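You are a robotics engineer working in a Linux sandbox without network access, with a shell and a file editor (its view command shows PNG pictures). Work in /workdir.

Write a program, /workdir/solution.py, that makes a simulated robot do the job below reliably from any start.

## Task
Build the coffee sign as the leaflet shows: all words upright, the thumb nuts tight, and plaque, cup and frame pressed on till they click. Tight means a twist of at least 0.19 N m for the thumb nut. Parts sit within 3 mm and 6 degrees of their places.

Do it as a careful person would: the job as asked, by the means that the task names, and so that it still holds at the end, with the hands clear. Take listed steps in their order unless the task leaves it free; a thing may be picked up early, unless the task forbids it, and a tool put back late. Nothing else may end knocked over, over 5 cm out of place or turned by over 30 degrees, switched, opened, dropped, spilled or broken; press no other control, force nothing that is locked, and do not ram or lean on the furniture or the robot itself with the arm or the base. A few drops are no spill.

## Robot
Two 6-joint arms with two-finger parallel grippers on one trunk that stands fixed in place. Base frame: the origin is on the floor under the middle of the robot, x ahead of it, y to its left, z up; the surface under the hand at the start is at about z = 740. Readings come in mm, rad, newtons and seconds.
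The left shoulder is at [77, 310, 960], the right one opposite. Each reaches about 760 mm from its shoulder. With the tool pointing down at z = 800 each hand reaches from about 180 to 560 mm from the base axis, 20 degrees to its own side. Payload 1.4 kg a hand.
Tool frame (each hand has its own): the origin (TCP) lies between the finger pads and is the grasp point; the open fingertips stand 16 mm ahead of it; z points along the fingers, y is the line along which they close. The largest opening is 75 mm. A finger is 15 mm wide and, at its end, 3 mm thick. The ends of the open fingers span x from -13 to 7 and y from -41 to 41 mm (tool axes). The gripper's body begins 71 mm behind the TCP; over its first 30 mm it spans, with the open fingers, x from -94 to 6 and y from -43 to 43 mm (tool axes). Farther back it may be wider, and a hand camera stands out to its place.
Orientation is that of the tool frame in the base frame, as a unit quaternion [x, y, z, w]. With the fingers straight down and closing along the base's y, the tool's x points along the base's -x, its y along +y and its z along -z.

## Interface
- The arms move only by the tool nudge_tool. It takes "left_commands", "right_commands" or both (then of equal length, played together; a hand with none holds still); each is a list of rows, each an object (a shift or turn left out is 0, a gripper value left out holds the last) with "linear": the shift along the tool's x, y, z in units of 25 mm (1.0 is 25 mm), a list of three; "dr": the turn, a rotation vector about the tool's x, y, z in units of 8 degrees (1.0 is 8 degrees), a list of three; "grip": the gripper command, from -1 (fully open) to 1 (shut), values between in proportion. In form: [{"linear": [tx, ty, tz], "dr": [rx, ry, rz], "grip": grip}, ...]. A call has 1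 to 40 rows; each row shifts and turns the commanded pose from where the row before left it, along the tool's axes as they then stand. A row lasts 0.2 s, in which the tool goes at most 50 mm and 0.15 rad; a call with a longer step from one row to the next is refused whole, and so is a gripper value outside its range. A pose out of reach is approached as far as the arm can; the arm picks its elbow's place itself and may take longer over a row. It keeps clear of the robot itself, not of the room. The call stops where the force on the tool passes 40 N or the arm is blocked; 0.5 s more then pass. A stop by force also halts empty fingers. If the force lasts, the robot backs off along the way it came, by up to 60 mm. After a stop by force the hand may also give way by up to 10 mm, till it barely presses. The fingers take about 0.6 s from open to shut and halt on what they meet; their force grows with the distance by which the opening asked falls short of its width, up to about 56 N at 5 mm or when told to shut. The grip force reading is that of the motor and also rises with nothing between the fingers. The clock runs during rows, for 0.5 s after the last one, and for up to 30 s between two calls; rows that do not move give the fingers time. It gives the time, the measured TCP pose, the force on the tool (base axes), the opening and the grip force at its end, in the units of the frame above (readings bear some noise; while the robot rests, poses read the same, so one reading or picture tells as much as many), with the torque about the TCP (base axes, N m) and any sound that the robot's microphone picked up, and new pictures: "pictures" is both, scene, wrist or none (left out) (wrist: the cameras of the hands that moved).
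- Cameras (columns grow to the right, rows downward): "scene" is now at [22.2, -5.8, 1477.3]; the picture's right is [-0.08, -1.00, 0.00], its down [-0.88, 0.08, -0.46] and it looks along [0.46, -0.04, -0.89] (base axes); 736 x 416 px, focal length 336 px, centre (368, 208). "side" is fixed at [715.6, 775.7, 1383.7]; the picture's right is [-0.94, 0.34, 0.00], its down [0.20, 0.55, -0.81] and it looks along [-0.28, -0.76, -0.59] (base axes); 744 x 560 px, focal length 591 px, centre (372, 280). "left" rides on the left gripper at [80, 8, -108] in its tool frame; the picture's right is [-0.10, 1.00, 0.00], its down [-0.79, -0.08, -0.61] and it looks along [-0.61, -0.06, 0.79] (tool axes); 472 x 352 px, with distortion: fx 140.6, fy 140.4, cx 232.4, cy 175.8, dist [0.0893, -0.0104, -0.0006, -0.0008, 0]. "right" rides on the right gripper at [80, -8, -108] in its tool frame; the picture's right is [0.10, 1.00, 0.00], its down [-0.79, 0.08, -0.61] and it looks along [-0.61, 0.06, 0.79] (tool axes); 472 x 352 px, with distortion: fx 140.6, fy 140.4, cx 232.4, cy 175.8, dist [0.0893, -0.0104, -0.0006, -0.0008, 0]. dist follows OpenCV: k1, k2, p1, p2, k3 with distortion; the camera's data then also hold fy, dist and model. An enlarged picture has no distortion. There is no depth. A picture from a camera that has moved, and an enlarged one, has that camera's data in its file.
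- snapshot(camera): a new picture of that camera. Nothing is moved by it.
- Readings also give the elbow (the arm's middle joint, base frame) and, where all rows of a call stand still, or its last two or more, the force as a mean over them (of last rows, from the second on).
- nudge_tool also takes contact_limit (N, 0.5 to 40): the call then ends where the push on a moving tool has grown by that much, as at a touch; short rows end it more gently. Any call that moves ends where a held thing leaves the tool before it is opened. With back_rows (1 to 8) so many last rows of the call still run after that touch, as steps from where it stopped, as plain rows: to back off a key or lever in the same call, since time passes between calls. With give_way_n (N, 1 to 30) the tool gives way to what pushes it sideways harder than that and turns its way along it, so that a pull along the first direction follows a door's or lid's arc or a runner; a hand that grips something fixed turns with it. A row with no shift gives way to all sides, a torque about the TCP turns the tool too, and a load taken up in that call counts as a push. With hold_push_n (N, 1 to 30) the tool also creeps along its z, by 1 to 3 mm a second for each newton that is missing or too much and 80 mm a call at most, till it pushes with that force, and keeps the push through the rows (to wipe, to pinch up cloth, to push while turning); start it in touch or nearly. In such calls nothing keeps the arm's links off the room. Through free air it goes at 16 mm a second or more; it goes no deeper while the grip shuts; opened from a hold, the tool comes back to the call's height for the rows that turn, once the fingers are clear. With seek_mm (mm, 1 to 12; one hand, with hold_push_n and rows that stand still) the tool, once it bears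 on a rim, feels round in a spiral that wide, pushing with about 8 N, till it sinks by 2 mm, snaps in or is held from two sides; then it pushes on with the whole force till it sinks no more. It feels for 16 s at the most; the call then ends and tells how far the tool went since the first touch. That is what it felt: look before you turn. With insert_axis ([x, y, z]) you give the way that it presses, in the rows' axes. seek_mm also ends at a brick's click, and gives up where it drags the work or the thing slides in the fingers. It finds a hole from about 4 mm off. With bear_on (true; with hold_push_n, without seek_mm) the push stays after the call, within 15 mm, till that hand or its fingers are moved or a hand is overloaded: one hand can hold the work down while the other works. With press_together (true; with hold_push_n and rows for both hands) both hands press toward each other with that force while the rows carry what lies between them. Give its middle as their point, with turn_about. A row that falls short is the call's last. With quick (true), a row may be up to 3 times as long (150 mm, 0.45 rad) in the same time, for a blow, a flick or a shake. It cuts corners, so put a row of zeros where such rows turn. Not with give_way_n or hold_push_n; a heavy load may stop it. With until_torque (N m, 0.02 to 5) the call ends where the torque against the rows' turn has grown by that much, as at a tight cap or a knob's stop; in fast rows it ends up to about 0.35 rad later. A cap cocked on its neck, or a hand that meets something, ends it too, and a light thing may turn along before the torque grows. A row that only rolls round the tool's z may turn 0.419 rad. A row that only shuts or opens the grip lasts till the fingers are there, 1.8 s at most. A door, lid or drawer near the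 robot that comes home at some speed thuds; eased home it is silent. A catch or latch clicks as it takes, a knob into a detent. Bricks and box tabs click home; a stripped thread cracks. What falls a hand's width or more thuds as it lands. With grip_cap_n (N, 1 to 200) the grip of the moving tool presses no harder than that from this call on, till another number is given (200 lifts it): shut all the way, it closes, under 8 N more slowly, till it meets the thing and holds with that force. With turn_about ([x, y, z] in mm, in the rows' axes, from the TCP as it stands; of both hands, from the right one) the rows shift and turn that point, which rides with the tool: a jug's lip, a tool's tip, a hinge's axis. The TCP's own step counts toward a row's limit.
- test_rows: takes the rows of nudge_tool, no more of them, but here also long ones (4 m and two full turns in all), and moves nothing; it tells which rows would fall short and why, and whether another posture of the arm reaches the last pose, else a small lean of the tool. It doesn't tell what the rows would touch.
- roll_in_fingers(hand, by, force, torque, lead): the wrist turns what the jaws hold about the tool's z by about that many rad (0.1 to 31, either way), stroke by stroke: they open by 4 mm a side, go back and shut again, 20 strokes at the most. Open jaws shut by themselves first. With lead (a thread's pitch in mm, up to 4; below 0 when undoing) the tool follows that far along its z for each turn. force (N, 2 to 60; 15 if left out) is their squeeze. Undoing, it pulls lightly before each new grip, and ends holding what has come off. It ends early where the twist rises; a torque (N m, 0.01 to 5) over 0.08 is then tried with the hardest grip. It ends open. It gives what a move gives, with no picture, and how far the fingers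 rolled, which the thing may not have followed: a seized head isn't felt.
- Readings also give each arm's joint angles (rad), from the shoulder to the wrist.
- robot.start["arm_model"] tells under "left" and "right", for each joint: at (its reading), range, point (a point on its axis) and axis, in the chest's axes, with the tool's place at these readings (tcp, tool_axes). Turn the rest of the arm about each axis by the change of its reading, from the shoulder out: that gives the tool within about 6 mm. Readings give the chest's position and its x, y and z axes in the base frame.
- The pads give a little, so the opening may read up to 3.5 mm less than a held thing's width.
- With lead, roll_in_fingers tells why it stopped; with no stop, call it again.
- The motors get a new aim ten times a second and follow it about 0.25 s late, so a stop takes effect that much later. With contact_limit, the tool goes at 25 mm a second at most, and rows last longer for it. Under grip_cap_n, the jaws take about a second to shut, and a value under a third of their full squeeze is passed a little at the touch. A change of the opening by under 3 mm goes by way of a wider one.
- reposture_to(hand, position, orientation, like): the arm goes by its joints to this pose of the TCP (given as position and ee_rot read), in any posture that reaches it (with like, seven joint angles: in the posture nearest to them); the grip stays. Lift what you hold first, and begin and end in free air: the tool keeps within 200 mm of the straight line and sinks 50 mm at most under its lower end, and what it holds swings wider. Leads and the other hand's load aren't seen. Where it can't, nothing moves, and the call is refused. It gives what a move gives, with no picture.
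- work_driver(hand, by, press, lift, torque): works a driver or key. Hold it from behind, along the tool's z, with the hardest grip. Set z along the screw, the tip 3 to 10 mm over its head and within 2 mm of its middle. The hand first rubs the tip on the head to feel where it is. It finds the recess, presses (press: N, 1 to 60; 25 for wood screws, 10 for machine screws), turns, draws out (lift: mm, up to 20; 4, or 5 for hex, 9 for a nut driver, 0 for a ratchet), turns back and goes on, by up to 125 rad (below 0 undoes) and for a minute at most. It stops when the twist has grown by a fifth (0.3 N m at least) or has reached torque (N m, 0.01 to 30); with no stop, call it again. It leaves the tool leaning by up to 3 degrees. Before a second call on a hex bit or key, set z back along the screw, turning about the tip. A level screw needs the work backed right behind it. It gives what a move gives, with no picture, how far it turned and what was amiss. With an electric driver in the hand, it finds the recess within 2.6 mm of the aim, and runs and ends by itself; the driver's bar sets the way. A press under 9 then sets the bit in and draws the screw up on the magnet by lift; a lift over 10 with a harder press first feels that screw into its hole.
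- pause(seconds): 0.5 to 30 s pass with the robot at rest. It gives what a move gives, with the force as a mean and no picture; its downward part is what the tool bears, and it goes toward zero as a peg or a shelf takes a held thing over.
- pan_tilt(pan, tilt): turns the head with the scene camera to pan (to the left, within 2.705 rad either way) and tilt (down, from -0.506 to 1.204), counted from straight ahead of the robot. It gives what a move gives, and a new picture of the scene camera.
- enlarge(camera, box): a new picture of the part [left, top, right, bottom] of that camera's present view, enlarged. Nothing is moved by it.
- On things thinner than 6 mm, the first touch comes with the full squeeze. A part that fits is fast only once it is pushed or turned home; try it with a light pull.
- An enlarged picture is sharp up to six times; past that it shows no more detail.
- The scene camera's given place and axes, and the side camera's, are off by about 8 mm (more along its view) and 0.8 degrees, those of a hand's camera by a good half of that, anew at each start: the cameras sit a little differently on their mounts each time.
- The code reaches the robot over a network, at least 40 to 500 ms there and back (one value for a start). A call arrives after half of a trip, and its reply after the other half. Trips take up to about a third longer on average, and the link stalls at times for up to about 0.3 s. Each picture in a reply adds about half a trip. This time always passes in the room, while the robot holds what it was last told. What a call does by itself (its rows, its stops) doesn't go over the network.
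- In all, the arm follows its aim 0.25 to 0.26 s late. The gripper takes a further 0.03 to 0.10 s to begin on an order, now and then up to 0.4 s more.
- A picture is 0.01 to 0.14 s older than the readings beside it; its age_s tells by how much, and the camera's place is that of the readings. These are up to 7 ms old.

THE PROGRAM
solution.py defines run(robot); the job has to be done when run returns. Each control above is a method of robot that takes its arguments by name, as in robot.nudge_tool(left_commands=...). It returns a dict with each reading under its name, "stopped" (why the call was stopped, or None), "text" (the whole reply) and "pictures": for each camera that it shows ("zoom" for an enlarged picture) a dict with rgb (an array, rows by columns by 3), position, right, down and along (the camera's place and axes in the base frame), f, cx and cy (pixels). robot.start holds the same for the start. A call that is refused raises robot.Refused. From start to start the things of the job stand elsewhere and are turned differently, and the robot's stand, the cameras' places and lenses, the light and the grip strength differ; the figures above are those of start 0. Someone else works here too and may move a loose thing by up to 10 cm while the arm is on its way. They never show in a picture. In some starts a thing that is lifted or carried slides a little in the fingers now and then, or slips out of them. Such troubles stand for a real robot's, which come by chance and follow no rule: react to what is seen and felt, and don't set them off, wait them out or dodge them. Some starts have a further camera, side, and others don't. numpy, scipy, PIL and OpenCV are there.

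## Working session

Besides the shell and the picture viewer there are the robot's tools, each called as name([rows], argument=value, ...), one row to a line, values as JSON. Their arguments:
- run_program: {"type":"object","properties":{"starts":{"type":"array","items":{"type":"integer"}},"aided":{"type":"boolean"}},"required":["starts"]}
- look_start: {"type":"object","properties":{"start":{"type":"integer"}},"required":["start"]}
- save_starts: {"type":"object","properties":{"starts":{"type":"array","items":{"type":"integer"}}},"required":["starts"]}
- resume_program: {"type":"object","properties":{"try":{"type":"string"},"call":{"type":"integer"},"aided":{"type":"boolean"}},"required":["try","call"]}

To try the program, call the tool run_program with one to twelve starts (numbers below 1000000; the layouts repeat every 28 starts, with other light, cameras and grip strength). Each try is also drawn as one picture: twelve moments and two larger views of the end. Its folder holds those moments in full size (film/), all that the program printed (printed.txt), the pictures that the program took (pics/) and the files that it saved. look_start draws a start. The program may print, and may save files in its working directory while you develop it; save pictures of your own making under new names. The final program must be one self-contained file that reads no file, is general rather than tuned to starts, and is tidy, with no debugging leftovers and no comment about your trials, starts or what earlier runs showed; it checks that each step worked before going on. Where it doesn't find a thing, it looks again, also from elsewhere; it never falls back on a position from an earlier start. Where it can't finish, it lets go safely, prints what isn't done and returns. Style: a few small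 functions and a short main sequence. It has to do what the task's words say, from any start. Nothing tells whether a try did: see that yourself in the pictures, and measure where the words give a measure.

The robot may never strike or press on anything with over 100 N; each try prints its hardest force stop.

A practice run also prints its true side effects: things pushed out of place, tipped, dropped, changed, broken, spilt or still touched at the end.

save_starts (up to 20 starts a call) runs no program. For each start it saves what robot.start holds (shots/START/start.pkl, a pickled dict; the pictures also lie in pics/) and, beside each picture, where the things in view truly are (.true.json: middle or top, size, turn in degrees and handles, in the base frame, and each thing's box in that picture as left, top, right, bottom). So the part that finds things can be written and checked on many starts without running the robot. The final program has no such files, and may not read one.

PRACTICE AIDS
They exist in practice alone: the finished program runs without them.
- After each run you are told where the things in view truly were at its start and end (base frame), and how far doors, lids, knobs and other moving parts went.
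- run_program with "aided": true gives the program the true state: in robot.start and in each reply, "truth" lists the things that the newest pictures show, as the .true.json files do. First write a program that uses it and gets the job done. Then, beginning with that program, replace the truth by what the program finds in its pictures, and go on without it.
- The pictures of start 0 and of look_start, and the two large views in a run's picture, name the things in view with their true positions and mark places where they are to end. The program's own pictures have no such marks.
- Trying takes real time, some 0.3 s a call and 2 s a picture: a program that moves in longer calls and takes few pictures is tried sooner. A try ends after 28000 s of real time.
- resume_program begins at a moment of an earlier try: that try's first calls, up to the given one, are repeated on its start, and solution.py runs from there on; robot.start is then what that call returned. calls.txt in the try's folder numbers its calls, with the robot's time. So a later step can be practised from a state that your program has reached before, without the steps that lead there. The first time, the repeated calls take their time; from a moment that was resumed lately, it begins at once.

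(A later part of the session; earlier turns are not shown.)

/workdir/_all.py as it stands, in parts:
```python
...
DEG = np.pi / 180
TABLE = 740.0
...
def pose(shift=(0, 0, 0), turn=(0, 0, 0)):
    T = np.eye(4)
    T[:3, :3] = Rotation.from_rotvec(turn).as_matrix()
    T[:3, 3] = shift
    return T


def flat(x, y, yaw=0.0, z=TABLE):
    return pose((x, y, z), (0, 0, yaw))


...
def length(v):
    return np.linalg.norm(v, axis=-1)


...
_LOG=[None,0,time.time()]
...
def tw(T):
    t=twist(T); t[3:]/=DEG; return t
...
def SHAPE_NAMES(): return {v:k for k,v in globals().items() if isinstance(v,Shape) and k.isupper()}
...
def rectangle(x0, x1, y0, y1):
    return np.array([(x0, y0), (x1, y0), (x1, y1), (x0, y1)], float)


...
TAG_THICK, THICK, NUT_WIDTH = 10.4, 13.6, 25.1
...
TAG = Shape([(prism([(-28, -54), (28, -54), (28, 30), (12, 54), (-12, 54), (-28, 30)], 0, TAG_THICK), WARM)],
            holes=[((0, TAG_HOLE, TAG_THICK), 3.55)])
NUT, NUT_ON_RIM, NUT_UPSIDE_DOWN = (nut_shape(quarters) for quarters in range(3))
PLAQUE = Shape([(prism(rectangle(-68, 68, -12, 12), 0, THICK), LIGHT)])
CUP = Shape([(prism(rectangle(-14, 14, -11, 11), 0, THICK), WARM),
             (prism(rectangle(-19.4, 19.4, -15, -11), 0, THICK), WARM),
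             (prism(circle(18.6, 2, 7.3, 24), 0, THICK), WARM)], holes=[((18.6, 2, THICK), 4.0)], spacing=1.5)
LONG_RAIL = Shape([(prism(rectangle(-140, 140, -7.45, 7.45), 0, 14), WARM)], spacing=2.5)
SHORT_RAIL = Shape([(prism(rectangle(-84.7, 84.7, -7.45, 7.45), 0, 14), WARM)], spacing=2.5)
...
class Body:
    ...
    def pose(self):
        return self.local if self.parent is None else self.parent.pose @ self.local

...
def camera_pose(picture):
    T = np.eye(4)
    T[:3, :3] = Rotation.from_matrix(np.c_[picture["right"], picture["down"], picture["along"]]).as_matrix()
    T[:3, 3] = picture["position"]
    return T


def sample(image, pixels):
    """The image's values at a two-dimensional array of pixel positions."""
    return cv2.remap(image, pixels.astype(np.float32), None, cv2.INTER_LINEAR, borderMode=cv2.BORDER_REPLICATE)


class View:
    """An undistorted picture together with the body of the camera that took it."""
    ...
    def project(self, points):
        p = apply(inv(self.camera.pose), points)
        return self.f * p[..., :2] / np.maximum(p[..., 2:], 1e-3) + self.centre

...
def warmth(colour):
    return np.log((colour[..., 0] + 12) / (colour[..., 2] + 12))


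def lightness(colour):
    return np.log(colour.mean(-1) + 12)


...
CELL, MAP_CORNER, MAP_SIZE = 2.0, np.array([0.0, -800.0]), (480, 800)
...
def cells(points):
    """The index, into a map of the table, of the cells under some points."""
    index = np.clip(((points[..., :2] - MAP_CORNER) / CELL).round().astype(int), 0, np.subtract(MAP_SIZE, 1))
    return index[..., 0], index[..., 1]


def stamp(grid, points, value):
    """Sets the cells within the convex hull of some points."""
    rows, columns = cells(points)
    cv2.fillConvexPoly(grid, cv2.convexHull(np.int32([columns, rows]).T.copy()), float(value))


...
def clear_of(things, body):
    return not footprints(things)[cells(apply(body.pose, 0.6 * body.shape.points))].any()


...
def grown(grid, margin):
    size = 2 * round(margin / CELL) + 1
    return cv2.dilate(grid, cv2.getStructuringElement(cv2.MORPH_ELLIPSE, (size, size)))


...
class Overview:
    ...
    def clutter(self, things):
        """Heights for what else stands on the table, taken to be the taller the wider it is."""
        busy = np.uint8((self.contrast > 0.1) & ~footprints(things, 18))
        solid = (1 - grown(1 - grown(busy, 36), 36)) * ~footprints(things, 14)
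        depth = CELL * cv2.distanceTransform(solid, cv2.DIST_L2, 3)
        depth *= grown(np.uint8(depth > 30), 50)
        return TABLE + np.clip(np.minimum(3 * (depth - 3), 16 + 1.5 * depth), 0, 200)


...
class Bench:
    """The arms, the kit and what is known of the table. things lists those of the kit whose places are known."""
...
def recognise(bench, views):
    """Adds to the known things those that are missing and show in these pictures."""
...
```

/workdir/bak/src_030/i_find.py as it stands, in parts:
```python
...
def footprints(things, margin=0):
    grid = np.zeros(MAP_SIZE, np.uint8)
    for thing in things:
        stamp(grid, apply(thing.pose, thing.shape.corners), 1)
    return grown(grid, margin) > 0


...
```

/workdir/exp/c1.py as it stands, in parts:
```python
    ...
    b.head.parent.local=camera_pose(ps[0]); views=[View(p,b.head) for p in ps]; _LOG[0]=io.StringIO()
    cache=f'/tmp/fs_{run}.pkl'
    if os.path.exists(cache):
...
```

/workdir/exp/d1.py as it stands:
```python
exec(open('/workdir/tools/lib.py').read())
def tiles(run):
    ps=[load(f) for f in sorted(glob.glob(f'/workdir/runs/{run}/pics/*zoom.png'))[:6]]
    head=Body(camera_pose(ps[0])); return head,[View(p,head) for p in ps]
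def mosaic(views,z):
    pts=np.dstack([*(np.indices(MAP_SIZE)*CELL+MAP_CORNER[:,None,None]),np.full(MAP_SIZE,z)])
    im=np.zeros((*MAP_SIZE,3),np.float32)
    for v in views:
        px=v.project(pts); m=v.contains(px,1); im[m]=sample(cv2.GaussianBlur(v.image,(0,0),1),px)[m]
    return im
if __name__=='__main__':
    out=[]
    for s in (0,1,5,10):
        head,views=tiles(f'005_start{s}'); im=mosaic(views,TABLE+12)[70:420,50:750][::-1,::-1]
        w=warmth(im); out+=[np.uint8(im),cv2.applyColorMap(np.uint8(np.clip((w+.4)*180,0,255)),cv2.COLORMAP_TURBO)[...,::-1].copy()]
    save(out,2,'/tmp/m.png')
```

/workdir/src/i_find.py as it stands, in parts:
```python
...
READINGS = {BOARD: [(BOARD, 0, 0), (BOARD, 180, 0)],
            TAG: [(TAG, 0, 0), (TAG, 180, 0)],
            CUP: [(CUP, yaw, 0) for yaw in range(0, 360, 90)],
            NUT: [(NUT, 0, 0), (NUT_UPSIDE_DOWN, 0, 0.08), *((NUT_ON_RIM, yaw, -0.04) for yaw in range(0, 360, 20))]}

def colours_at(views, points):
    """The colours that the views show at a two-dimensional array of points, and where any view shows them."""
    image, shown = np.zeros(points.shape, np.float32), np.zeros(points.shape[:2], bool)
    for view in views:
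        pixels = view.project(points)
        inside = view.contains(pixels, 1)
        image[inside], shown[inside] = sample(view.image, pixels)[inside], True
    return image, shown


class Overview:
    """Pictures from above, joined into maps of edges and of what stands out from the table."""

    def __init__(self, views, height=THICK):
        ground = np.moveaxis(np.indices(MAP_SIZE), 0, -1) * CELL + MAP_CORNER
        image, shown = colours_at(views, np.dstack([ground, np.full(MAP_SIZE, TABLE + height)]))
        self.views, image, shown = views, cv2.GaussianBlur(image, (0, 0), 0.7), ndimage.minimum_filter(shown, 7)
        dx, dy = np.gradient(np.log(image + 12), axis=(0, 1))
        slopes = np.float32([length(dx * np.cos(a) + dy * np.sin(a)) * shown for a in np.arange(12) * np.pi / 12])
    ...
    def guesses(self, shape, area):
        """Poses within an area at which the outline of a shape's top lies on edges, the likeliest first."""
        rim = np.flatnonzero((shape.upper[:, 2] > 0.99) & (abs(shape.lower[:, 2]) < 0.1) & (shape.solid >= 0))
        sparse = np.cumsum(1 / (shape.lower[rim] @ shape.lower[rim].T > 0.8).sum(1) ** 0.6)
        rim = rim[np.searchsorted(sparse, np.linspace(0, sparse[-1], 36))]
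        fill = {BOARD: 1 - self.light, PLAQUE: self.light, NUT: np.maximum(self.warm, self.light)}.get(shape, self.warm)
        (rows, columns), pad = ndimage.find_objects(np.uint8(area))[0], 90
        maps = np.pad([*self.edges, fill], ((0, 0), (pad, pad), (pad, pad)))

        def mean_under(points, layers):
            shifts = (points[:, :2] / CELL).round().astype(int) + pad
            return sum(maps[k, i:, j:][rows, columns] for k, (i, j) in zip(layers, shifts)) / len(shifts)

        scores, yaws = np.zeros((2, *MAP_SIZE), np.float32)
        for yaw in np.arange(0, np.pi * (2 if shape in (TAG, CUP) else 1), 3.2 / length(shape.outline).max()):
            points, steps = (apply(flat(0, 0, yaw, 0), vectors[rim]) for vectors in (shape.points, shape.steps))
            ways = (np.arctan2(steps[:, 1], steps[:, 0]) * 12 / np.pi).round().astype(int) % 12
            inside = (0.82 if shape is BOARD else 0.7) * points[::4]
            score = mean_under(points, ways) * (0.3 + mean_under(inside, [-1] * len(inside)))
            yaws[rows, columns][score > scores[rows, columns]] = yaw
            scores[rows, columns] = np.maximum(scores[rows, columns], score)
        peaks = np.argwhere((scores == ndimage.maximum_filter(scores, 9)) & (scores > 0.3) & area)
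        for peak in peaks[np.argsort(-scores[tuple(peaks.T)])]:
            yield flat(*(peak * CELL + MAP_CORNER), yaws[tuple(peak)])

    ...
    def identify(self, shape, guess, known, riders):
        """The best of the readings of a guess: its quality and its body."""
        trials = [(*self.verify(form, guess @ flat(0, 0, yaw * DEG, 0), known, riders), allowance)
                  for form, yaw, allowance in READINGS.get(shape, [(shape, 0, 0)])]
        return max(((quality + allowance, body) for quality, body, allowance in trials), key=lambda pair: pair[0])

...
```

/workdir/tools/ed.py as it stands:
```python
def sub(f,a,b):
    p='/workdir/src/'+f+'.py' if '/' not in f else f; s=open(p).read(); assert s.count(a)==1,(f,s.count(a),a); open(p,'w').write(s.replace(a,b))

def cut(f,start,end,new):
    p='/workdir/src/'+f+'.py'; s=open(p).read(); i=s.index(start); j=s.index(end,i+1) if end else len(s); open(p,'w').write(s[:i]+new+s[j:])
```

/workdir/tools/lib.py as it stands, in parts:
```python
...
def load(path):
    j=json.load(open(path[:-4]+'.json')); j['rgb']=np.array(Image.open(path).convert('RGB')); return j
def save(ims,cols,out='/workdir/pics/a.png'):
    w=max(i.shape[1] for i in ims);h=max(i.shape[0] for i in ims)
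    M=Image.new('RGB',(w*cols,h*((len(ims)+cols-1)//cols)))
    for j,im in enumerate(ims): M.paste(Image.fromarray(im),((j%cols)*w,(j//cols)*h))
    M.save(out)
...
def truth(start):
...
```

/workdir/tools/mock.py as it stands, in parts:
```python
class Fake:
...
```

View /workdir/pics/a.png

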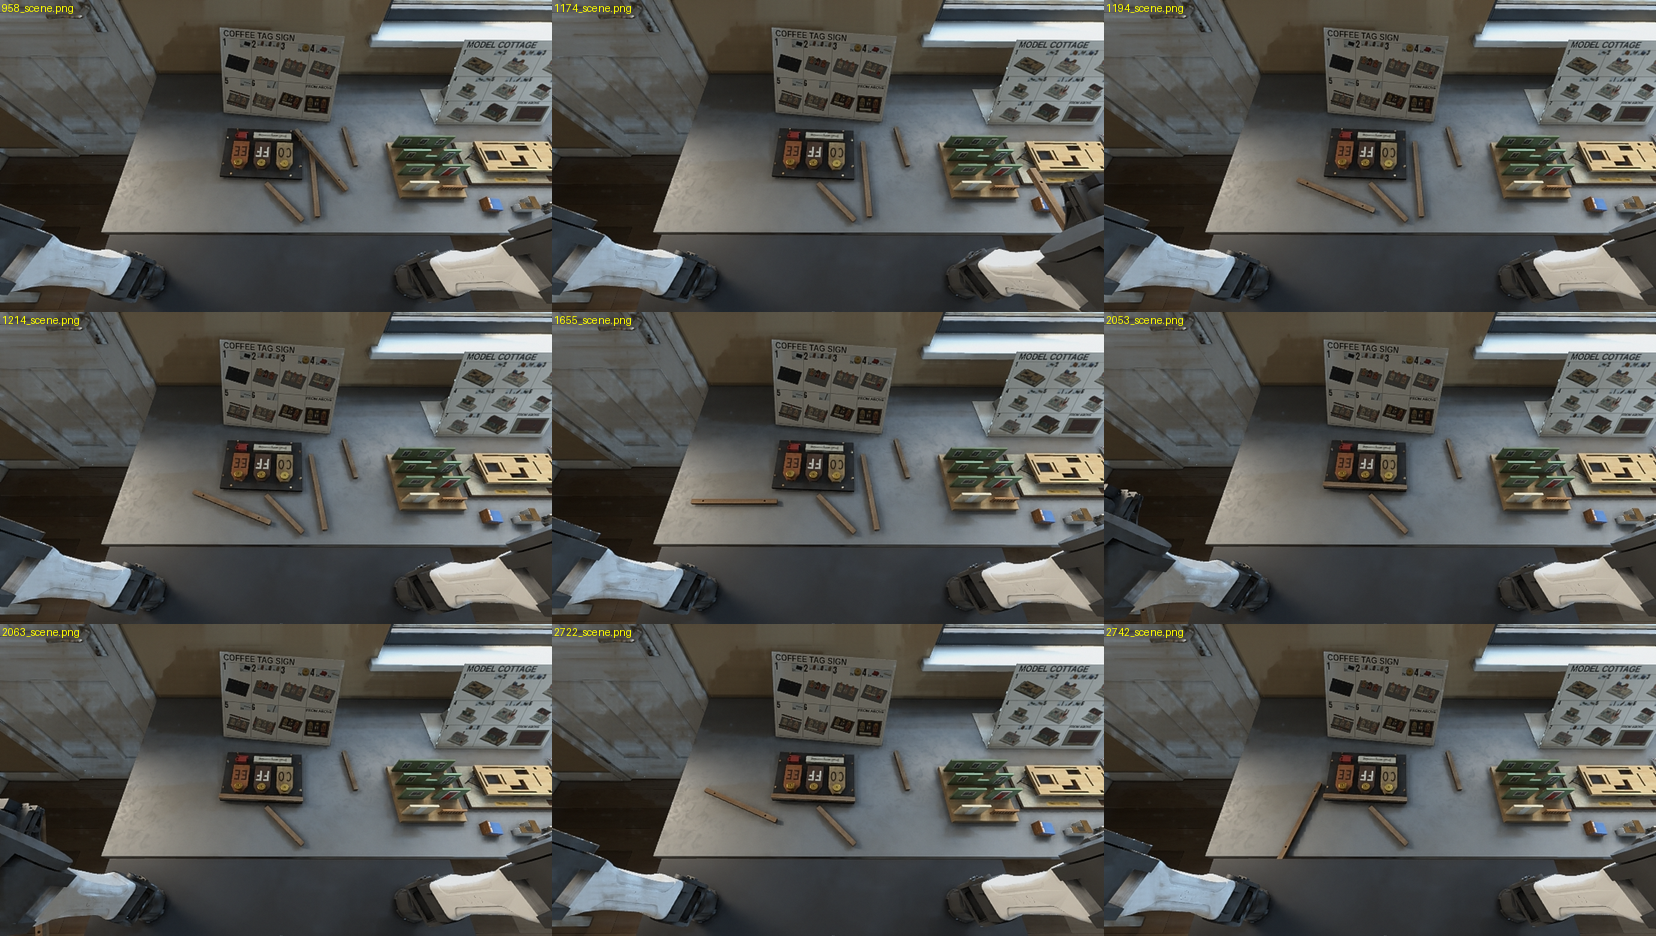

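```bash
cd /workdir; python3 - <<'E'
exec(open('tools/ed.py').read())
cut('i_find','def colours_at','class Overview','''def colours_at(views, points):
    """The colours that the views, blended, show at a two-dimensional array of points, and where any shows them."""
    image, total = 0, 0
    for view in views:
        pixels = view.project(points)
        weight = np.maximum(np.minimum(pixels - 1, view.size - 2 - pixels), 0).prod(-1, keepdims=True)
        image, total = image + weight * sample(view.image, pixels), total + weight
    return np.float32(image / (total + 1e-9)), total[..., 0] > 0


''')
E
sed -n 8,24p src/i_find.py
cat > exp/c2.py <<'E'
__name__='x'; exec(open('/workdir/exp/d1.py').read()); exec(open('/workdir/tools/mock.py').read())
shot=lambda *a:''
run=sys.argv[1]; s=int(run.split('start')[1]); b=Bench(Fake(s))
ps=[load(f) for f in sorted(glob.glob(f'/workdir/runs/{run}/pics/*zoom.png'),key=lambda f:int(os.path.basename(f).split('_')[0]))[:6]]
b.head.parent.local=camera_pose(ps[0]); views=[View(p,b.head) for p in ps]
old=Overview.identify
def ident(self,shape,guess,*a):
    r=old(self,shape,guess,*a)
    if shape is TAG: print('   guess',tw(guess)[[0,1,5]],round(r[0],2),tw(r[1].pose)[[0,1,5]]); ident.ov=self
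    return r
Overview.identify=ident
recognise(b,views); ov=ident.ov
print([tw(t.pose)[[0,1,5]] for t in truth(s) if t.shape is TAG])
for t in truth(s):
    if t.shape is TAG: ident(ov,TAG,t.pose,[],[])
save([np.uint8(255*ov.warm[::-1,::-1]),np.uint8(255*ov.edges.max(0)[::-1,::-1]),ps[0]['rgb'],ps[1]['rgb']],2)
E
OMP_NUM_THREADS=1 python3 exp/c2.py 039_start174
```

```text
def colours_at(views, points):
    """The colours that the views, blended, show at a two-dimensional array of points, and where any shows them."""
    image, total = 0, 0
    for view in views:
        pixels = view.project(points)
        weight = np.maximum(np.minimum(pixels - 1, view.size - 2 - pixels), 0).prod(-1, keepdims=True)
        image, total = image + weight * sample(view.image, pixels), total + weight
    return np.float32(image / (total + 1e-9)), total[..., 0] > 0


class Overview:
    """Pictures from above, joined into maps of edges and of what stands out from the table."""

    def __init__(self, views, height=THICK):
        ground = np.moveaxis(np.indices(MAP_SIZE), 0, -1) * CELL + MAP_CORNER
  find 1 [('BOARD', 0.82, 510.0, 41.0, -90.0)]
  head [-0.37  2.6   3.91  0.43  0.54 -0.36]  board:0.84
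   guess [536.   224.   -85.71] 0.84 [539.38 225.09 -85.01]
   guess [ 316.    332.   -173.12] 0.9 [ 317.1   334.51 -174.32]
   guess [424.   434.   -88.72] 0.62 [426.46 439.07 -92.78]
   guess [ 744.    -70.   -176.13] 0.35 [ 739.64  -67.57 -175.59]
   guess [744.   -52.    -1.31] 0.41 [738.79 -55.32  -3.96]
   guess [714.   -66.   174.82] 0.48 [ 727.08  -64.86 -179.79]
   guess [ 526.   -512.    177.84] 0.25 [ 529.52 -506.48   -3.87]
   guess [ 528.   -500.    171.81] 0.28 [ 529.15 -500.73  175.15]
   guess [746.    40.   171.81] 0.64 [748.33  38.27 164.6 ]
   guess [ 446.   -480.    -88.72] 0.19 [ 447.38 -481.12  -89.66]
   guess [ 414.  -626.    21.1] 0.2 [ 412.73 -622.93   27.68]
   guess [742.    56.   -10.35] 0.53 [746.3   60.34 165.71]
   guess [ 408.   -496.    159.75] 0.19 [ 410.48 -496.67  -27.46]
   guess [ 420.   -494.      6.03] 0.33 [ 420.52 -493.6     0.34]
   guess [ 506.   -474.    -85.71] 0.26 [ 506.16 -476.11   90.96]
   guess [738.   -16.     3.01] 0.45 [739.26 -16.06  -1.62]
   guess [ 728.    252.   -179.15] 0.49 [732.17 254.81 165.8 ]
   guess [ 416.   -610.     -1.31] 0.28 [ 420.85 -612.52    1.78]
   guess [720.   -50.    -4.32] 0.4 [727.8  -53.91  -2.15]
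   guess [ 462.   -496.    162.77] 0.16 [ 464.09 -495.15  -17.31]
   guess [ 382.   -488.    177.84] 0.15 [ 384.92 -490.78  -12.97]
  find 3 [('TAG', 0.9, 317.0, 335.0, -174.0), ('TAG', 0.84, 539.0, 225.0, -85.0), ('TAG', 0.64, 748.0, 38.0, 165.0), ('TAG', 0.62, 426.0, 439.0, -93.0)]
  tags [[0.0, -0.65, 0.17], [0.0, -0.1, -0.18], [0.0, 0.27, -0.0]]
  find 2 [('LONG_RAIL', 0.81, 492.0, -228.0, 1.0), ('LONG_RAIL', 0.72, 468.0, -159.0, -1.0)]
  find 1 [('PLAQUE', 0.97, 367.0, -62.0, 80.0)]
  ink [4.894599, 5.473296]
  find 2 [('SHORT_RAIL', 0.74, 559.0, -282.0, 0.0), ('SHORT_RAIL', 0.72, 448.0, -382.0, 24.0), ('SHORT_RAIL', 0.46, 438.0, -371.0, 24.0)]
  find 1 [('CUP', 0.85, 419.0, 278.0, 28.0)]
  find 3 [('NUT', 0.86, 538.0, 360.0, 32.0), ('NUT', 0.86, 554.0, 304.0, 171.0), ('NUT', 0.86, 297.0, 144.0, 171.0)]
  head [-0.74  2.25  3.35  0.4   0.61 -0.34]  board:0.84
[array([ 311.,  337., -175.]), array([421., 441., -93.]), array([532., 227., -85.])]
   guess [ 311.  337. -175.] 0.9 [ 317.2   334.09 -174.36]
   guess [421. 441. -93.] 0.63 [426.62 438.49 -92.84]
   guess [532. 227. -85.] 0.84 [539.44 224.43 -85.07]
```

View /workdir/pics/a.png

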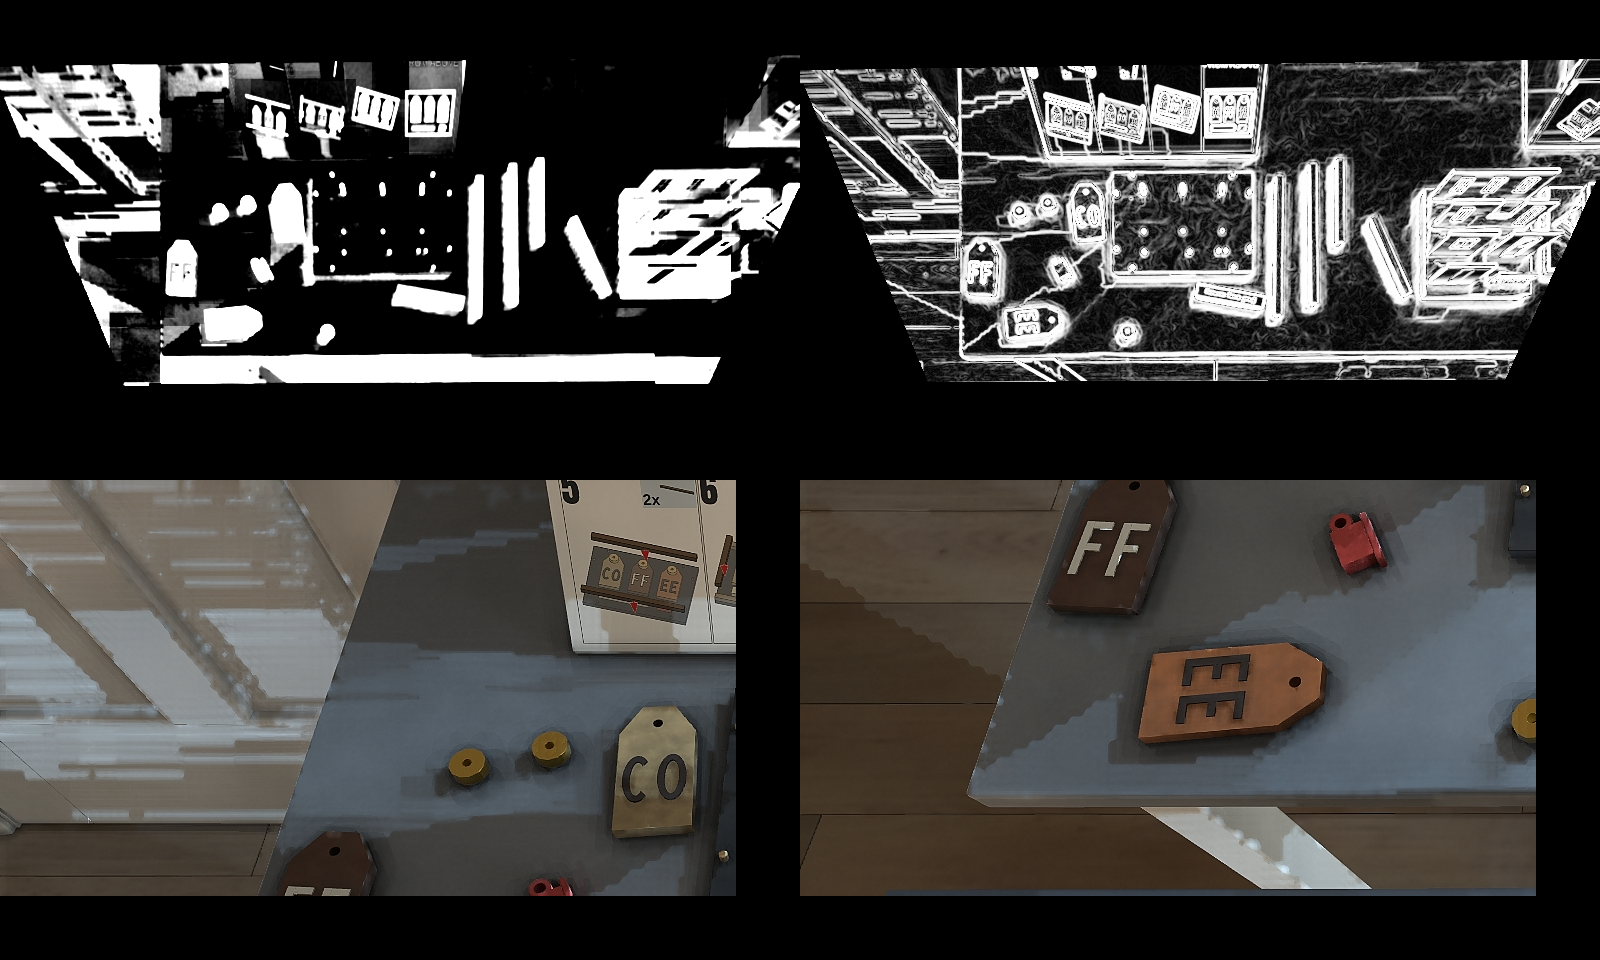

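```bash
cd /workdir; cat > exp/c3.py <<'E'
__name__='x'; exec(open('/workdir/exp/d1.py').read()); exec(open('/workdir/tools/mock.py').read())
import io
shot=lambda *a:''
_LOG[0]=io.StringIO()
t=open('/workdir/src/i_find.py').read().replace("            yield flat(*(peak * CELL","            self.score=scores[tuple(peak)]; self.fill=fill; yield flat(*(peak * CELL"); exec(t)
READINGS[NUT]=[(NUT,0,0)]
for run in sys.argv[1:]:
    s=int(run.split('start')[1]); b=Bench(Fake(s)); tr=truth(s)
    ps=[load(f) for f in sorted(glob.glob(f'/workdir/runs/{run}/pics/*zoom.png'),key=lambda f:int(os.path.basename(f).split('_')[0]))[:6]]
    b.head.parent.local=camera_pose(ps[0]); views=[View(p,b.head) for p in ps]
    hl,ls=pickle.load(open(f'/tmp/fs_{run}.pkl','rb')); b.head.local=hl
    for t,l in zip([b.board,*b.parts],ls): t.local=l
    ov=Overview(views); ground=np.moveaxis(np.indices(MAP_SIZE),0,-1)*CELL+MAP_CORNER
    im=colours_at(views,np.dstack([ground,np.full(MAP_SIZE,TABLE+THICK)]))[0]; W,L=warmth(im),lightness(im)
    known=[b.board]; rows=[]; ring0=footprints(known,60)&~footprints(known,14)
    for shape in (TAG,LONG_RAIL,PLAQUE,SHORT_RAIL,CUP,NUT):
        area=np.zeros(MAP_SIZE,np.uint8); stamp(area,rectangle(160,840,-660,660),1); n=sum(p.shape is shape for p in b.parts); got=[]
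        for g in ov.guesses(shape,(area>0)&~footprints(known,8)):
            if footprints([x for x,ok in got if ok],4)[cells(g[:,3])]: continue
            q,body=ov.identify(shape,g,known,()); d=min(length((t.pose-body.pose)[:2,3]) for t in tr if t.shape is shape); got.append((body,d<25))
            ring=footprints([body],30)&~footprints([body,*known],12)
            if clear_of(known,body): rows.append(dict(run=run,shape=SHAPE_NAMES()[shape],d=d,q=q,score=ov.score,xy=body.pose[:2,3],w=np.median(W[ring])-np.median(W[ring0]),l=np.median(L[ring])-np.median(L[ring0]),busy=(ov.contrast[ring]>0.1).mean(),fill=ov.fill[ndimage.binary_erosion(footprints([body]))].mean(),rfill=ov.fill[ring].mean()))
            if len(got)>n+7: break
        known+=[x for x,ok in got if ok]
    pickle.dump(rows,open(f'/tmp/cand_{run}.pkl','wb'))
E
R=($(cd runs; ls -d 039_* 038_* 035_*)); (OMP_NUM_THREADS=1 nohup python3 exp/c3.py ${R[@]:0:18} > /tmp/c3a.log 2>&1 &); (OMP_NUM_THREADS=1 nohup python3 exp/c3.py ${R[@]:18} > /tmp/c3b.log 2>&1 &); python3 -c "
from PIL import Image
im=Image.open('pics/clutter_old.png'); M=Image.new('RGB',(4*800,9*340))
for k in range(36): M.paste(im.crop(((k%2)*800,(k//2)*480+50,(k%2)*800+800,(k//2)*480+390)),((k%4)*800,(k//4)*340))
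M.resize((2000,1912),Image.LANCZOS).save('pics/a.png')"; sleep 20; cat /tmp/c3?.log; ls /tmp/cand_*
```

```text
numpy/_core/fromnumeric.py:3860: RuntimeWarning: Mean of empty slice.
  return _methods._mean(a, axis=axis, dtype=dtype,
numpy/_core/_methods.py:144: RuntimeWarning: invalid value encountered in divide
  ret = ret.dtype.type(ret / rcount)
/workdir/exp/c3.py:22: RuntimeWarning: Mean of empty slice.
  if clear_of(known,body): rows.append(dict(run=run,shape=SHAPE_NAMES()[shape],d=d,q=q,score=ov.score,xy=body.pose[:2,3],w=np.median(W[ring])-np.median(W[ring0]),l=np.median(L[ring])-np.median(L[ring0]),busy=(ov.contrast[ring]>0.1).mean(),fill=ov.fill[ndimage.binary_erosion(footprints([body]))].mean(),rfill=ov.fill[ring].mean()))
numpy/_core/_methods.py:144: RuntimeWarning: invalid value encountered in scalar divide
  ret = ret.dtype.type(ret / rcount)
/tmp/cand_035_start140.pkl
/tmp/cand_035_start141.pkl
/tmp/cand_035_start142.pkl
/tmp/cand_038_start158.pkl
/tmp/cand_038_start159.pkl
/tmp/cand_038_start160.pkl
```

View /workdir/pics/a.png

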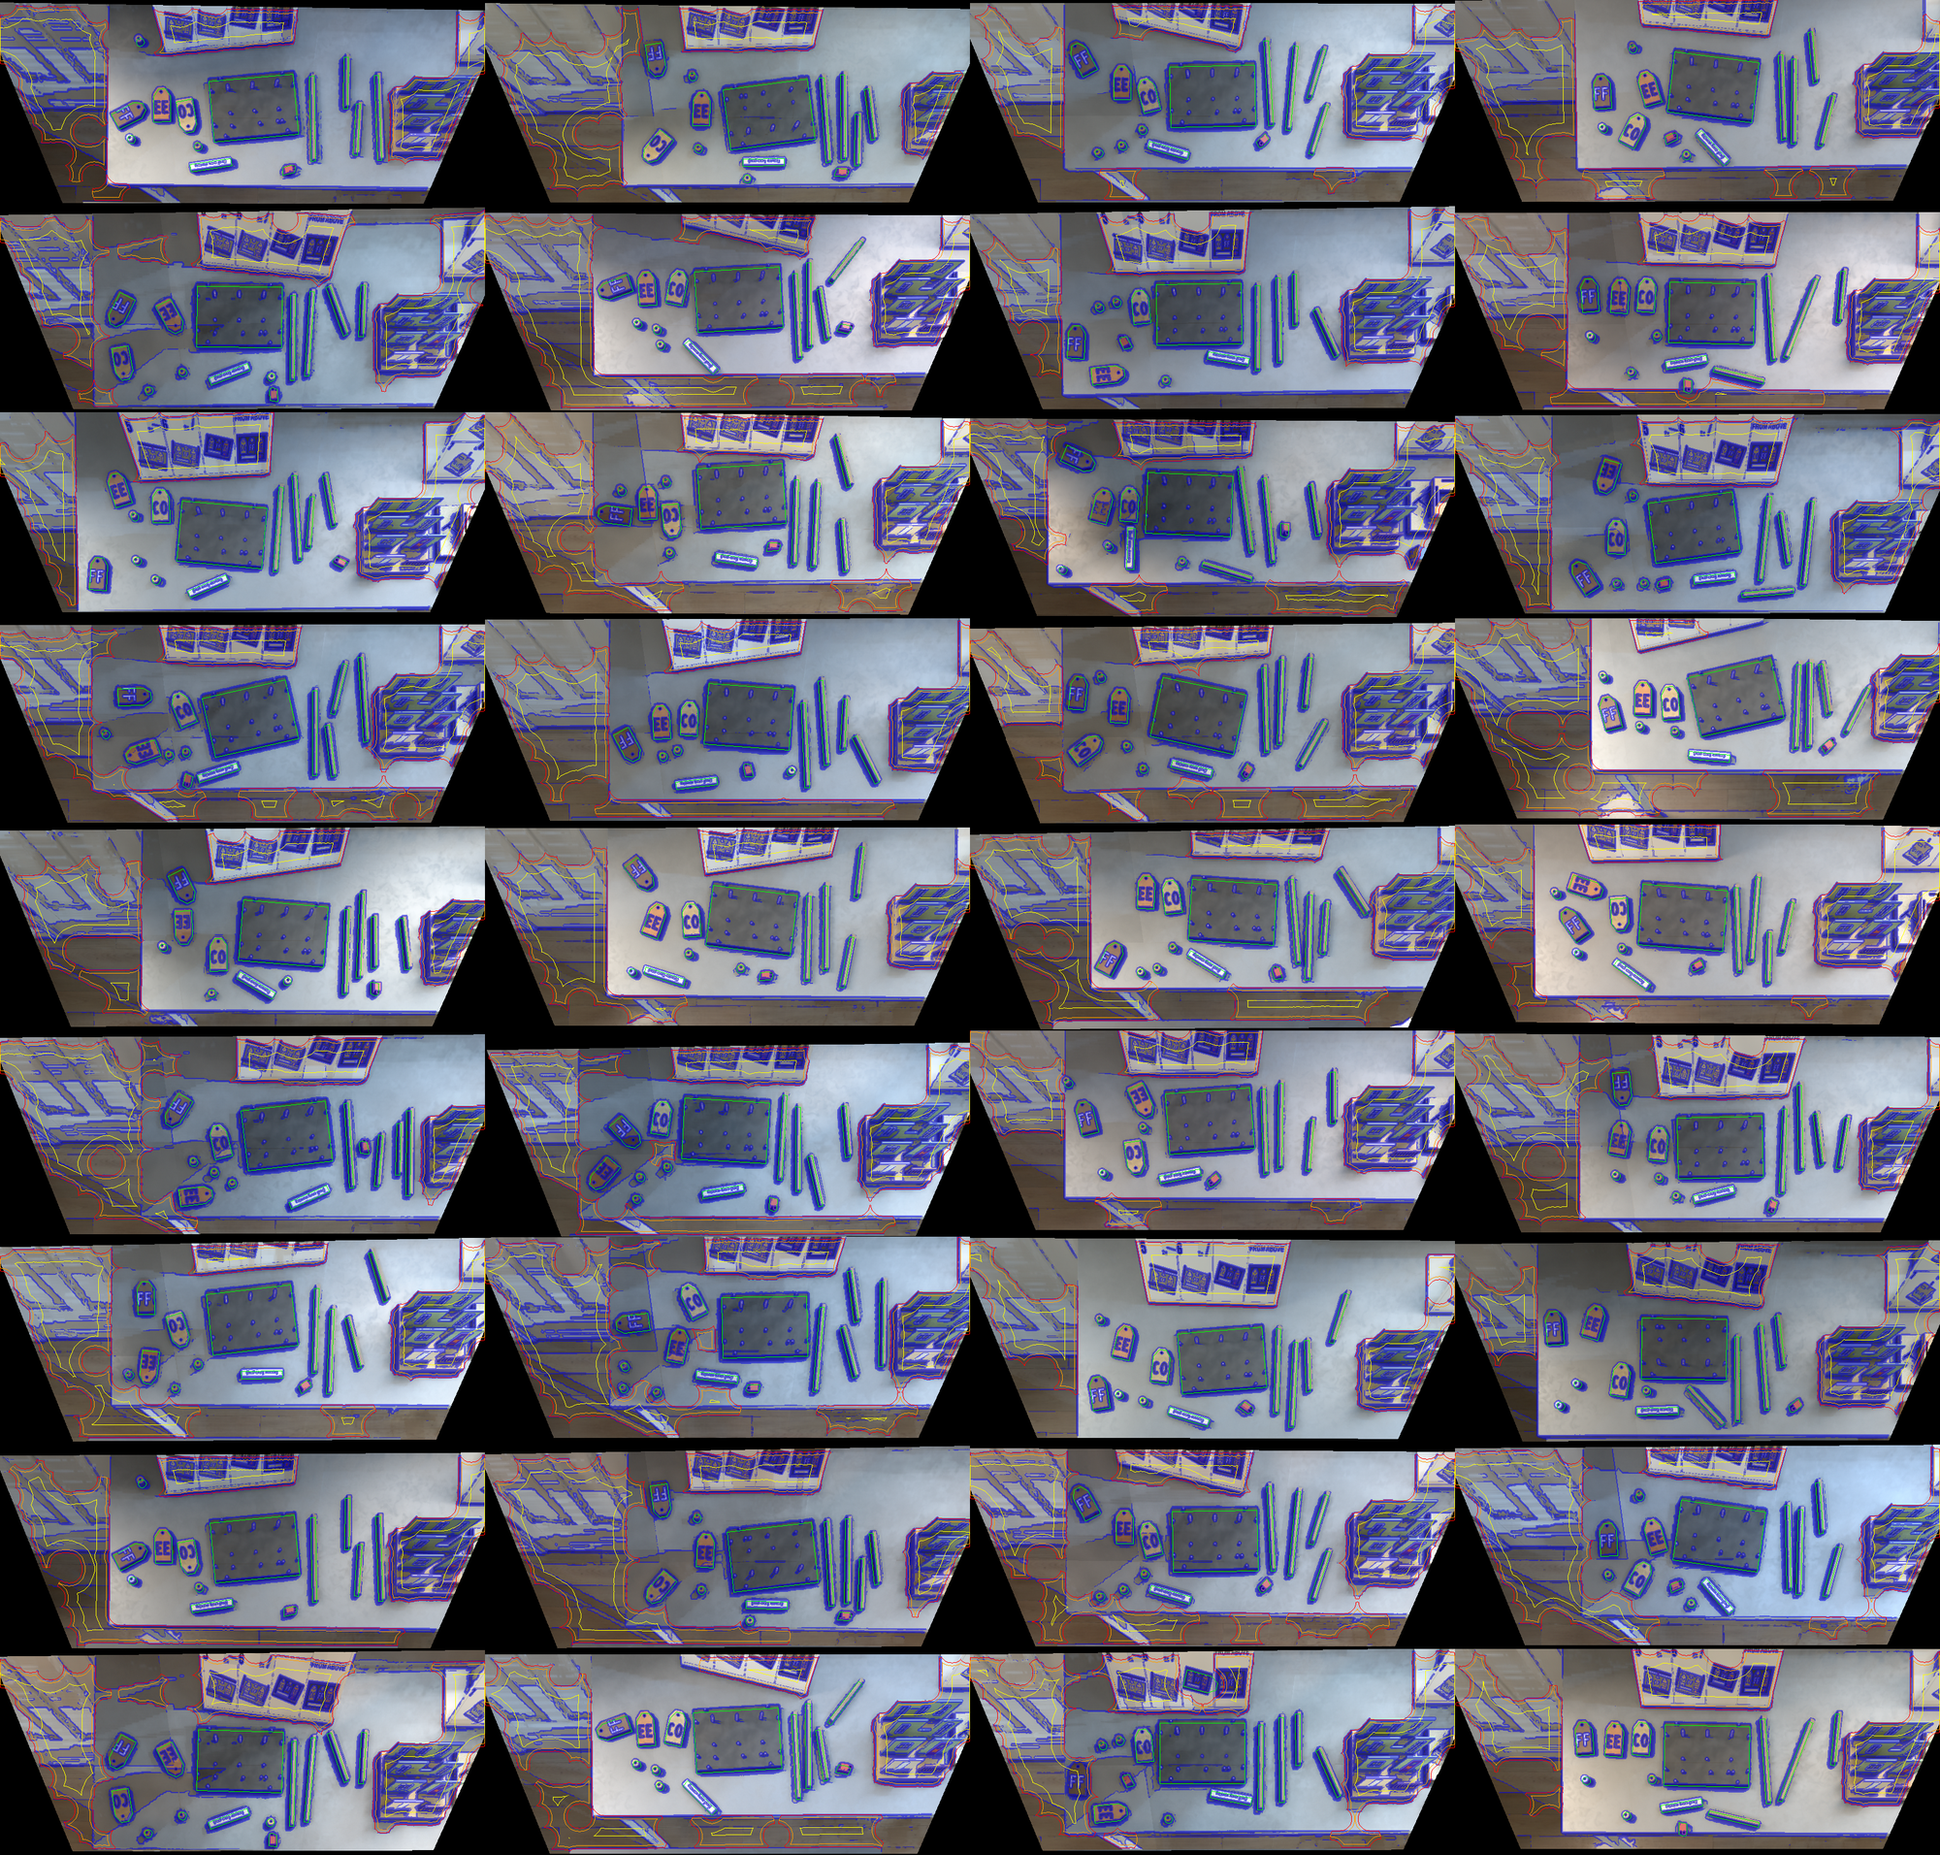

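```bash
cd /workdir; sleep 75; ls /tmp/cand_* | wc -l; cat > exp/c4.py <<'E'
import glob,pickle,numpy as np
np.set_printoptions(precision=2,suppress=True,linewidth=200)
rows=[r for f in sorted(glob.glob('/tmp/cand_*')) for r in pickle.load(open(f,'rb'))]
for sh in ('TAG','LONG_RAIL','PLAQUE','SHORT_RAIL','CUP','NUT'):
    T=[r for r in rows if r['shape']==sh and r['d']<25]; F=[r for r in rows if r['shape']==sh and r['d']>=60 and r['q']>.45]
    print(sh,len(T),len(F))
    for k in ('q','score','w','l','busy','fill','rfill'):
        print('   ',k,'true',np.nanpercentile([r[k] for r in T],[0,5,50,95,100]),'false',np.nanpercentile([r[k] for r in F],[0,5,50,95,100]) if F else '')
    for name,f in (('q',lambda r:r['q']),('q+.5s',lambda r:r['q']+.5*r['score']),('q+.5s-.3busy',lambda r:r['q']+.5*r['score']-.3*np.nan_to_num(r['busy']))):
        m=sorted((min(f(r) for r in T if r['run']==run)-max((f(r) for r in F if r['run']==run),default=0),run[-3:]) for run in {r['run'] for r in T})
        print('   margin',name,[(round(float(a),2),b) for a,b in m[:5]])
E
python3 exp/c4.py
cat > exp/c5.py <<'E'
__name__='x'; exec(open('/workdir/exp/d1.py').read()); exec(open('/workdir/tools/mock.py').read())
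import io
ims=[]
for f in sorted(glob.glob('/tmp/fs_*.pkl')):
    run=f[8:-4]; s=int(run.split('start')[1]); b=Bench(Fake(s)); hl,ls=pickle.load(open(f,'rb')); b.head.local=hl
    for t,l in zip([b.board,*b.parts],ls): t.local=l
    b.things=[b.board,*b.parts]; c=f'/tmp/ov_{run}.pkl'
    if run.endswith('174'): b.parts[1].local=flat(426,439,-93*DEG)
    if not os.path.exists(c):
        ps=[load(f) for f in sorted(glob.glob(f'/workdir/runs/{run}/pics/*zoom.png'),key=lambda f:int(os.path.basename(f).split('_')[0]))[:6]]
        b.head.parent.local=camera_pose(ps[0]); views=[View(p,b.head) for p in ps]
        ground=np.moveaxis(np.indices(MAP_SIZE),0,-1)*CELL+MAP_CORNER
        pickle.dump((Overview(views,0).contrast,np.uint8(colours_at(views,np.dstack([ground,np.full(MAP_SIZE,TABLE)]))[0])),open(c,'wb'))
    ov=Overview.__new__(Overview); ov.contrast,im=pickle.load(open(c,'rb')); cl=ov.clutter(b.things)-TABLE
    im=np.clip(255*(im/255)**.7,0,255).astype(np.uint8).copy(); m=ov.contrast>float(sys.argv[1]); im[m]=im[m]//2+np.uint8([0,0,120])
    for h,c in ((1,(255,0,0)),(80,(255,255,0))):
        cv2.drawContours(im,cv2.findContours(np.uint8(cl>h),cv2.RETR_LIST,cv2.CHAIN_APPROX_NONE)[0],-1,c,3)
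    ims.append(cv2.resize(im[::-1,::-1][50:390],None,fx=.45,fy=.45,interpolation=cv2.INTER_AREA))
save(ims,4)
E
python3 - <<'E'
exec(open('tools/ed.py').read())
sub('i_find','''        busy = np.uint8((self.contrast > 0.1) & ~footprints(things, 18))
''','''        contrast = self.contrast * ~footprints(things, 18)
        bold = np.uint8(ndimage.uniform_filter(np.float32(contrast > 0.3), 25) > 0.12)
        busy = (contrast > 0.1) * grown(bold, 50)
''')
E
OMP_NUM_THREADS=1 python3 exp/c5.py 0.3
```

```text
28
TAG 83 20
    q true [0.66 0.71 0.86 0.95 0.98] false [0.45 0.46 0.52 0.69 0.69]
    score true [0.97 0.99 1.21 1.27 1.29] false [0.84 0.85 0.92 0.98 1.01]
    w true [-0.08 -0.02  0.06  0.21  0.26] false [0.02 0.03 0.15 0.31 0.32]
    l true [-0.6  -0.49 -0.21  0.17  0.34] false [-0.77 -0.51  0.07  0.27  0.34]
    busy true [0.05 0.07 0.14 0.29 0.36] false [0.19 0.2  0.36 0.45 0.46]
    fill true [0.83 0.86 1.   1.   1.  ] false [0.74 0.74 0.8  0.9  0.96]
    rfill true [0.   0.   0.05 0.28 0.39] false [0.19 0.2  0.3  0.4  0.42]
   margin q [(0.01, '148'), (0.03, '166'), (0.07, '151'), (0.12, '163'), (0.13, '169')]
   margin q+.5s [(0.12, '166'), (0.14, '148'), (0.17, '151'), (0.21, '169'), (0.25, '144')]
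   margin q+.5s-.3busy [(0.2, '166'), (0.2, '148'), (0.26, '169'), (0.27, '151'), (0.31, '144')]
LONG_RAIL 104 1
    q true [0.15 0.33 0.65 0.9  0.97] false [0.45 0.45 0.45 0.45 0.45]
    score true [0.81 0.86 1.09 1.2  1.22] false [0.76 0.76 0.76 0.76 0.76]
    w true [-0.17 -0.13 -0.04  0.06  0.09] false [-0.02 -0.02 -0.02 -0.02 -0.02]
    l true [-0.03  0.03  0.22  0.41  0.55] false [0.35 0.35 0.35 0.35 0.35]
    busy true [0.02 0.05 0.23 0.47 0.51] false [0.3 0.3 0.3 0.3 0.3]
    fill true [0.61 0.79 1.   1.   1.  ] false [0.83 0.83 0.83 0.83 0.83]
    rfill true [0.01 0.03 0.14 0.4  0.48] false [0.19 0.19 0.19 0.19 0.19]
   margin q [(-0.03, '147'), (0.15, '145'), (0.19, '141'), (0.2, '152'), (0.27, '161')]
   margin q+.5s [(0.15, '147'), (0.55, '145'), (0.61, '141'), (0.61, '152'), (0.68, '161')]
   margin q+.5s-.3busy [(0.23, '147'), (0.48, '145'), (0.52, '141'), (0.52, '152'), (0.61, '161')]
PLAQUE 28 40
    q true [0.67 0.76 0.96 0.98 0.98] false [0.45 0.46 0.53 0.59 0.62]
    score true [1.2  1.21 1.24 1.28 1.3 ] false [0.69 0.72 0.8  0.88 0.98]
    w true [-0.13 -0.1  -0.    0.11  0.15] false [-0.11 -0.08  0.07  0.37  0.4 ]
    l true [-0.02  0.01  0.15  0.31  0.39] false [-0.44 -0.32 -0.01  0.21  0.29]
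    busy true [0.04 0.06 0.19 0.38 0.49] false [0.12 0.21 0.47 0.66 0.69]
    fill true [0.88 0.9  0.97 1.   1.  ] false [0.5  0.51 0.66 0.93 1.  ]
    rfill true [0.19 0.21 0.33 0.5  0.51] false [0.09 0.22 0.43 0.73 0.85]
   margin q [(0.1, '159'), (0.21, '158'), (0.21, '166'), (0.32, '143'), (0.34, '171')]
   margin q+.5s [(0.36, '159'), (0.44, '158'), (0.45, '166'), (0.56, '144'), (0.57, '171')]
   margin q+.5s-.3busy [(0.47, '159'), (0.54, '158'), (0.56, '166'), (0.61, '170'), (0.61, '171')]
SHORT_RAIL 86 6
    q true [0.19 0.32 0.71 0.94 0.97] false [0.45 0.46 0.48 0.5  0.5 ]
    score true [0.86 0.97 1.09 1.18 1.22] false [0.82 0.84 0.89 1.02 1.05]
    w true [-0.16 -0.13 -0.03  0.06  0.08] false [-0.07 -0.06 -0.    0.19  0.21]
    l true [0.08 0.12 0.29 0.49 0.61] false [0.09 0.11 0.25 0.35 0.37]
    busy true [0.01 0.04 0.18 0.39 0.51] false [0.06 0.06 0.44 0.58 0.59]
    fill true [0.74 0.83 1.   1.   1.  ] false [0.75 0.78 0.95 0.99 0.99]
    rfill true [0.   0.01 0.1  0.23 0.39] false [0.01 0.01 0.36 0.44 0.44]
   margin q [(-0.15, '146'), (-0.09, '167'), (-0.04, '161'), (0.19, '152'), (0.25, '163')]
   margin q+.5s [(-0.09, '146'), (0.0, '167'), (0.01, '161'), (0.33, '163'), (0.39, '170')]
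   margin q+.5s-.3busy [(0.08, '146'), (0.09, '167'), (0.17, '161'), (0.35, '171'), (0.38, '170')]
CUP 27 85
    q true [0.73 0.74 0.82 0.89 0.91] false [0.45 0.45 0.5  0.6  0.64]
    score true [0.9  0.91 0.99 1.06 1.13] false [0.82 0.84 0.89 0.95 0.99]
    w true [-0.14 -0.12 -0.01  0.04  0.07] false [-0.03  0.07  0.2   0.36  0.39]
    l true [-0.27 -0.01  0.27  0.49  0.56] false [-1.13 -0.96 -0.39  0.24  0.34]
    busy true [0.03 0.06 0.12 0.26 0.28] false [0.   0.27 0.51 0.7  0.73]
    fill true [0.99 1.   1.   1.   1.  ] false [0.77 0.81 0.9  0.97 0.99]
    rfill true [0.   0.01 0.05 0.23 0.37] false [0.   0.31 0.47 0.68 0.8 ]
   margin q [(0.18, '160'), (0.19, '153'), (0.2, '151'), (0.2, '161'), (0.21, '149')]
   margin q+.5s [(0.24, '152'), (0.25, '153'), (0.28, '161'), (0.28, '151'), (0.28, '169')]
   margin q+.5s-.3busy [(0.31, '152'), (0.33, '169'), (0.35, '161'), (0.37, '140'), (0.38, '153')]
NUT 86 85
    q true [0.44 0.79 0.87 0.93 0.95] false [0.45 0.45 0.49 0.55 0.61]
    score true [0.9  1.24 1.28 1.3  1.3 ] false [0.84 0.87 0.93 0.99 1.06]
    w true [-0.14 -0.07  0.08  0.24  0.31] false [0.02 0.09 0.24 0.49 0.61]
    l true [-0.71 -0.43 -0.06  0.34  0.66] false [-1.12 -0.91 -0.47  0.18  0.26]
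    busy true [0.03 0.04 0.11 0.25 0.37] false [0.27 0.39 0.55 0.85 0.87]
    fill true [0.94 1.   1.   1.   1.  ] false [0.63 0.76 0.91 1.   1.  ]
    rfill true [0.03 0.17 0.42 0.66 0.9 ] false [0.48 0.61 0.86 0.93 0.96]
   margin q [(-0.04, '144'), (-0.03, '171'), (0.23, '147'), (0.25, '165'), (0.26, '161')]
   margin q+.5s [(-0.05, '171'), (-0.01, '144'), (0.38, '147'), (0.43, '169'), (0.45, '152')]
   margin q+.5s-.3busy [(0.05, '171'), (0.21, '144'), (0.53, '158'), (0.55, '145'), (0.57, '161')]
```

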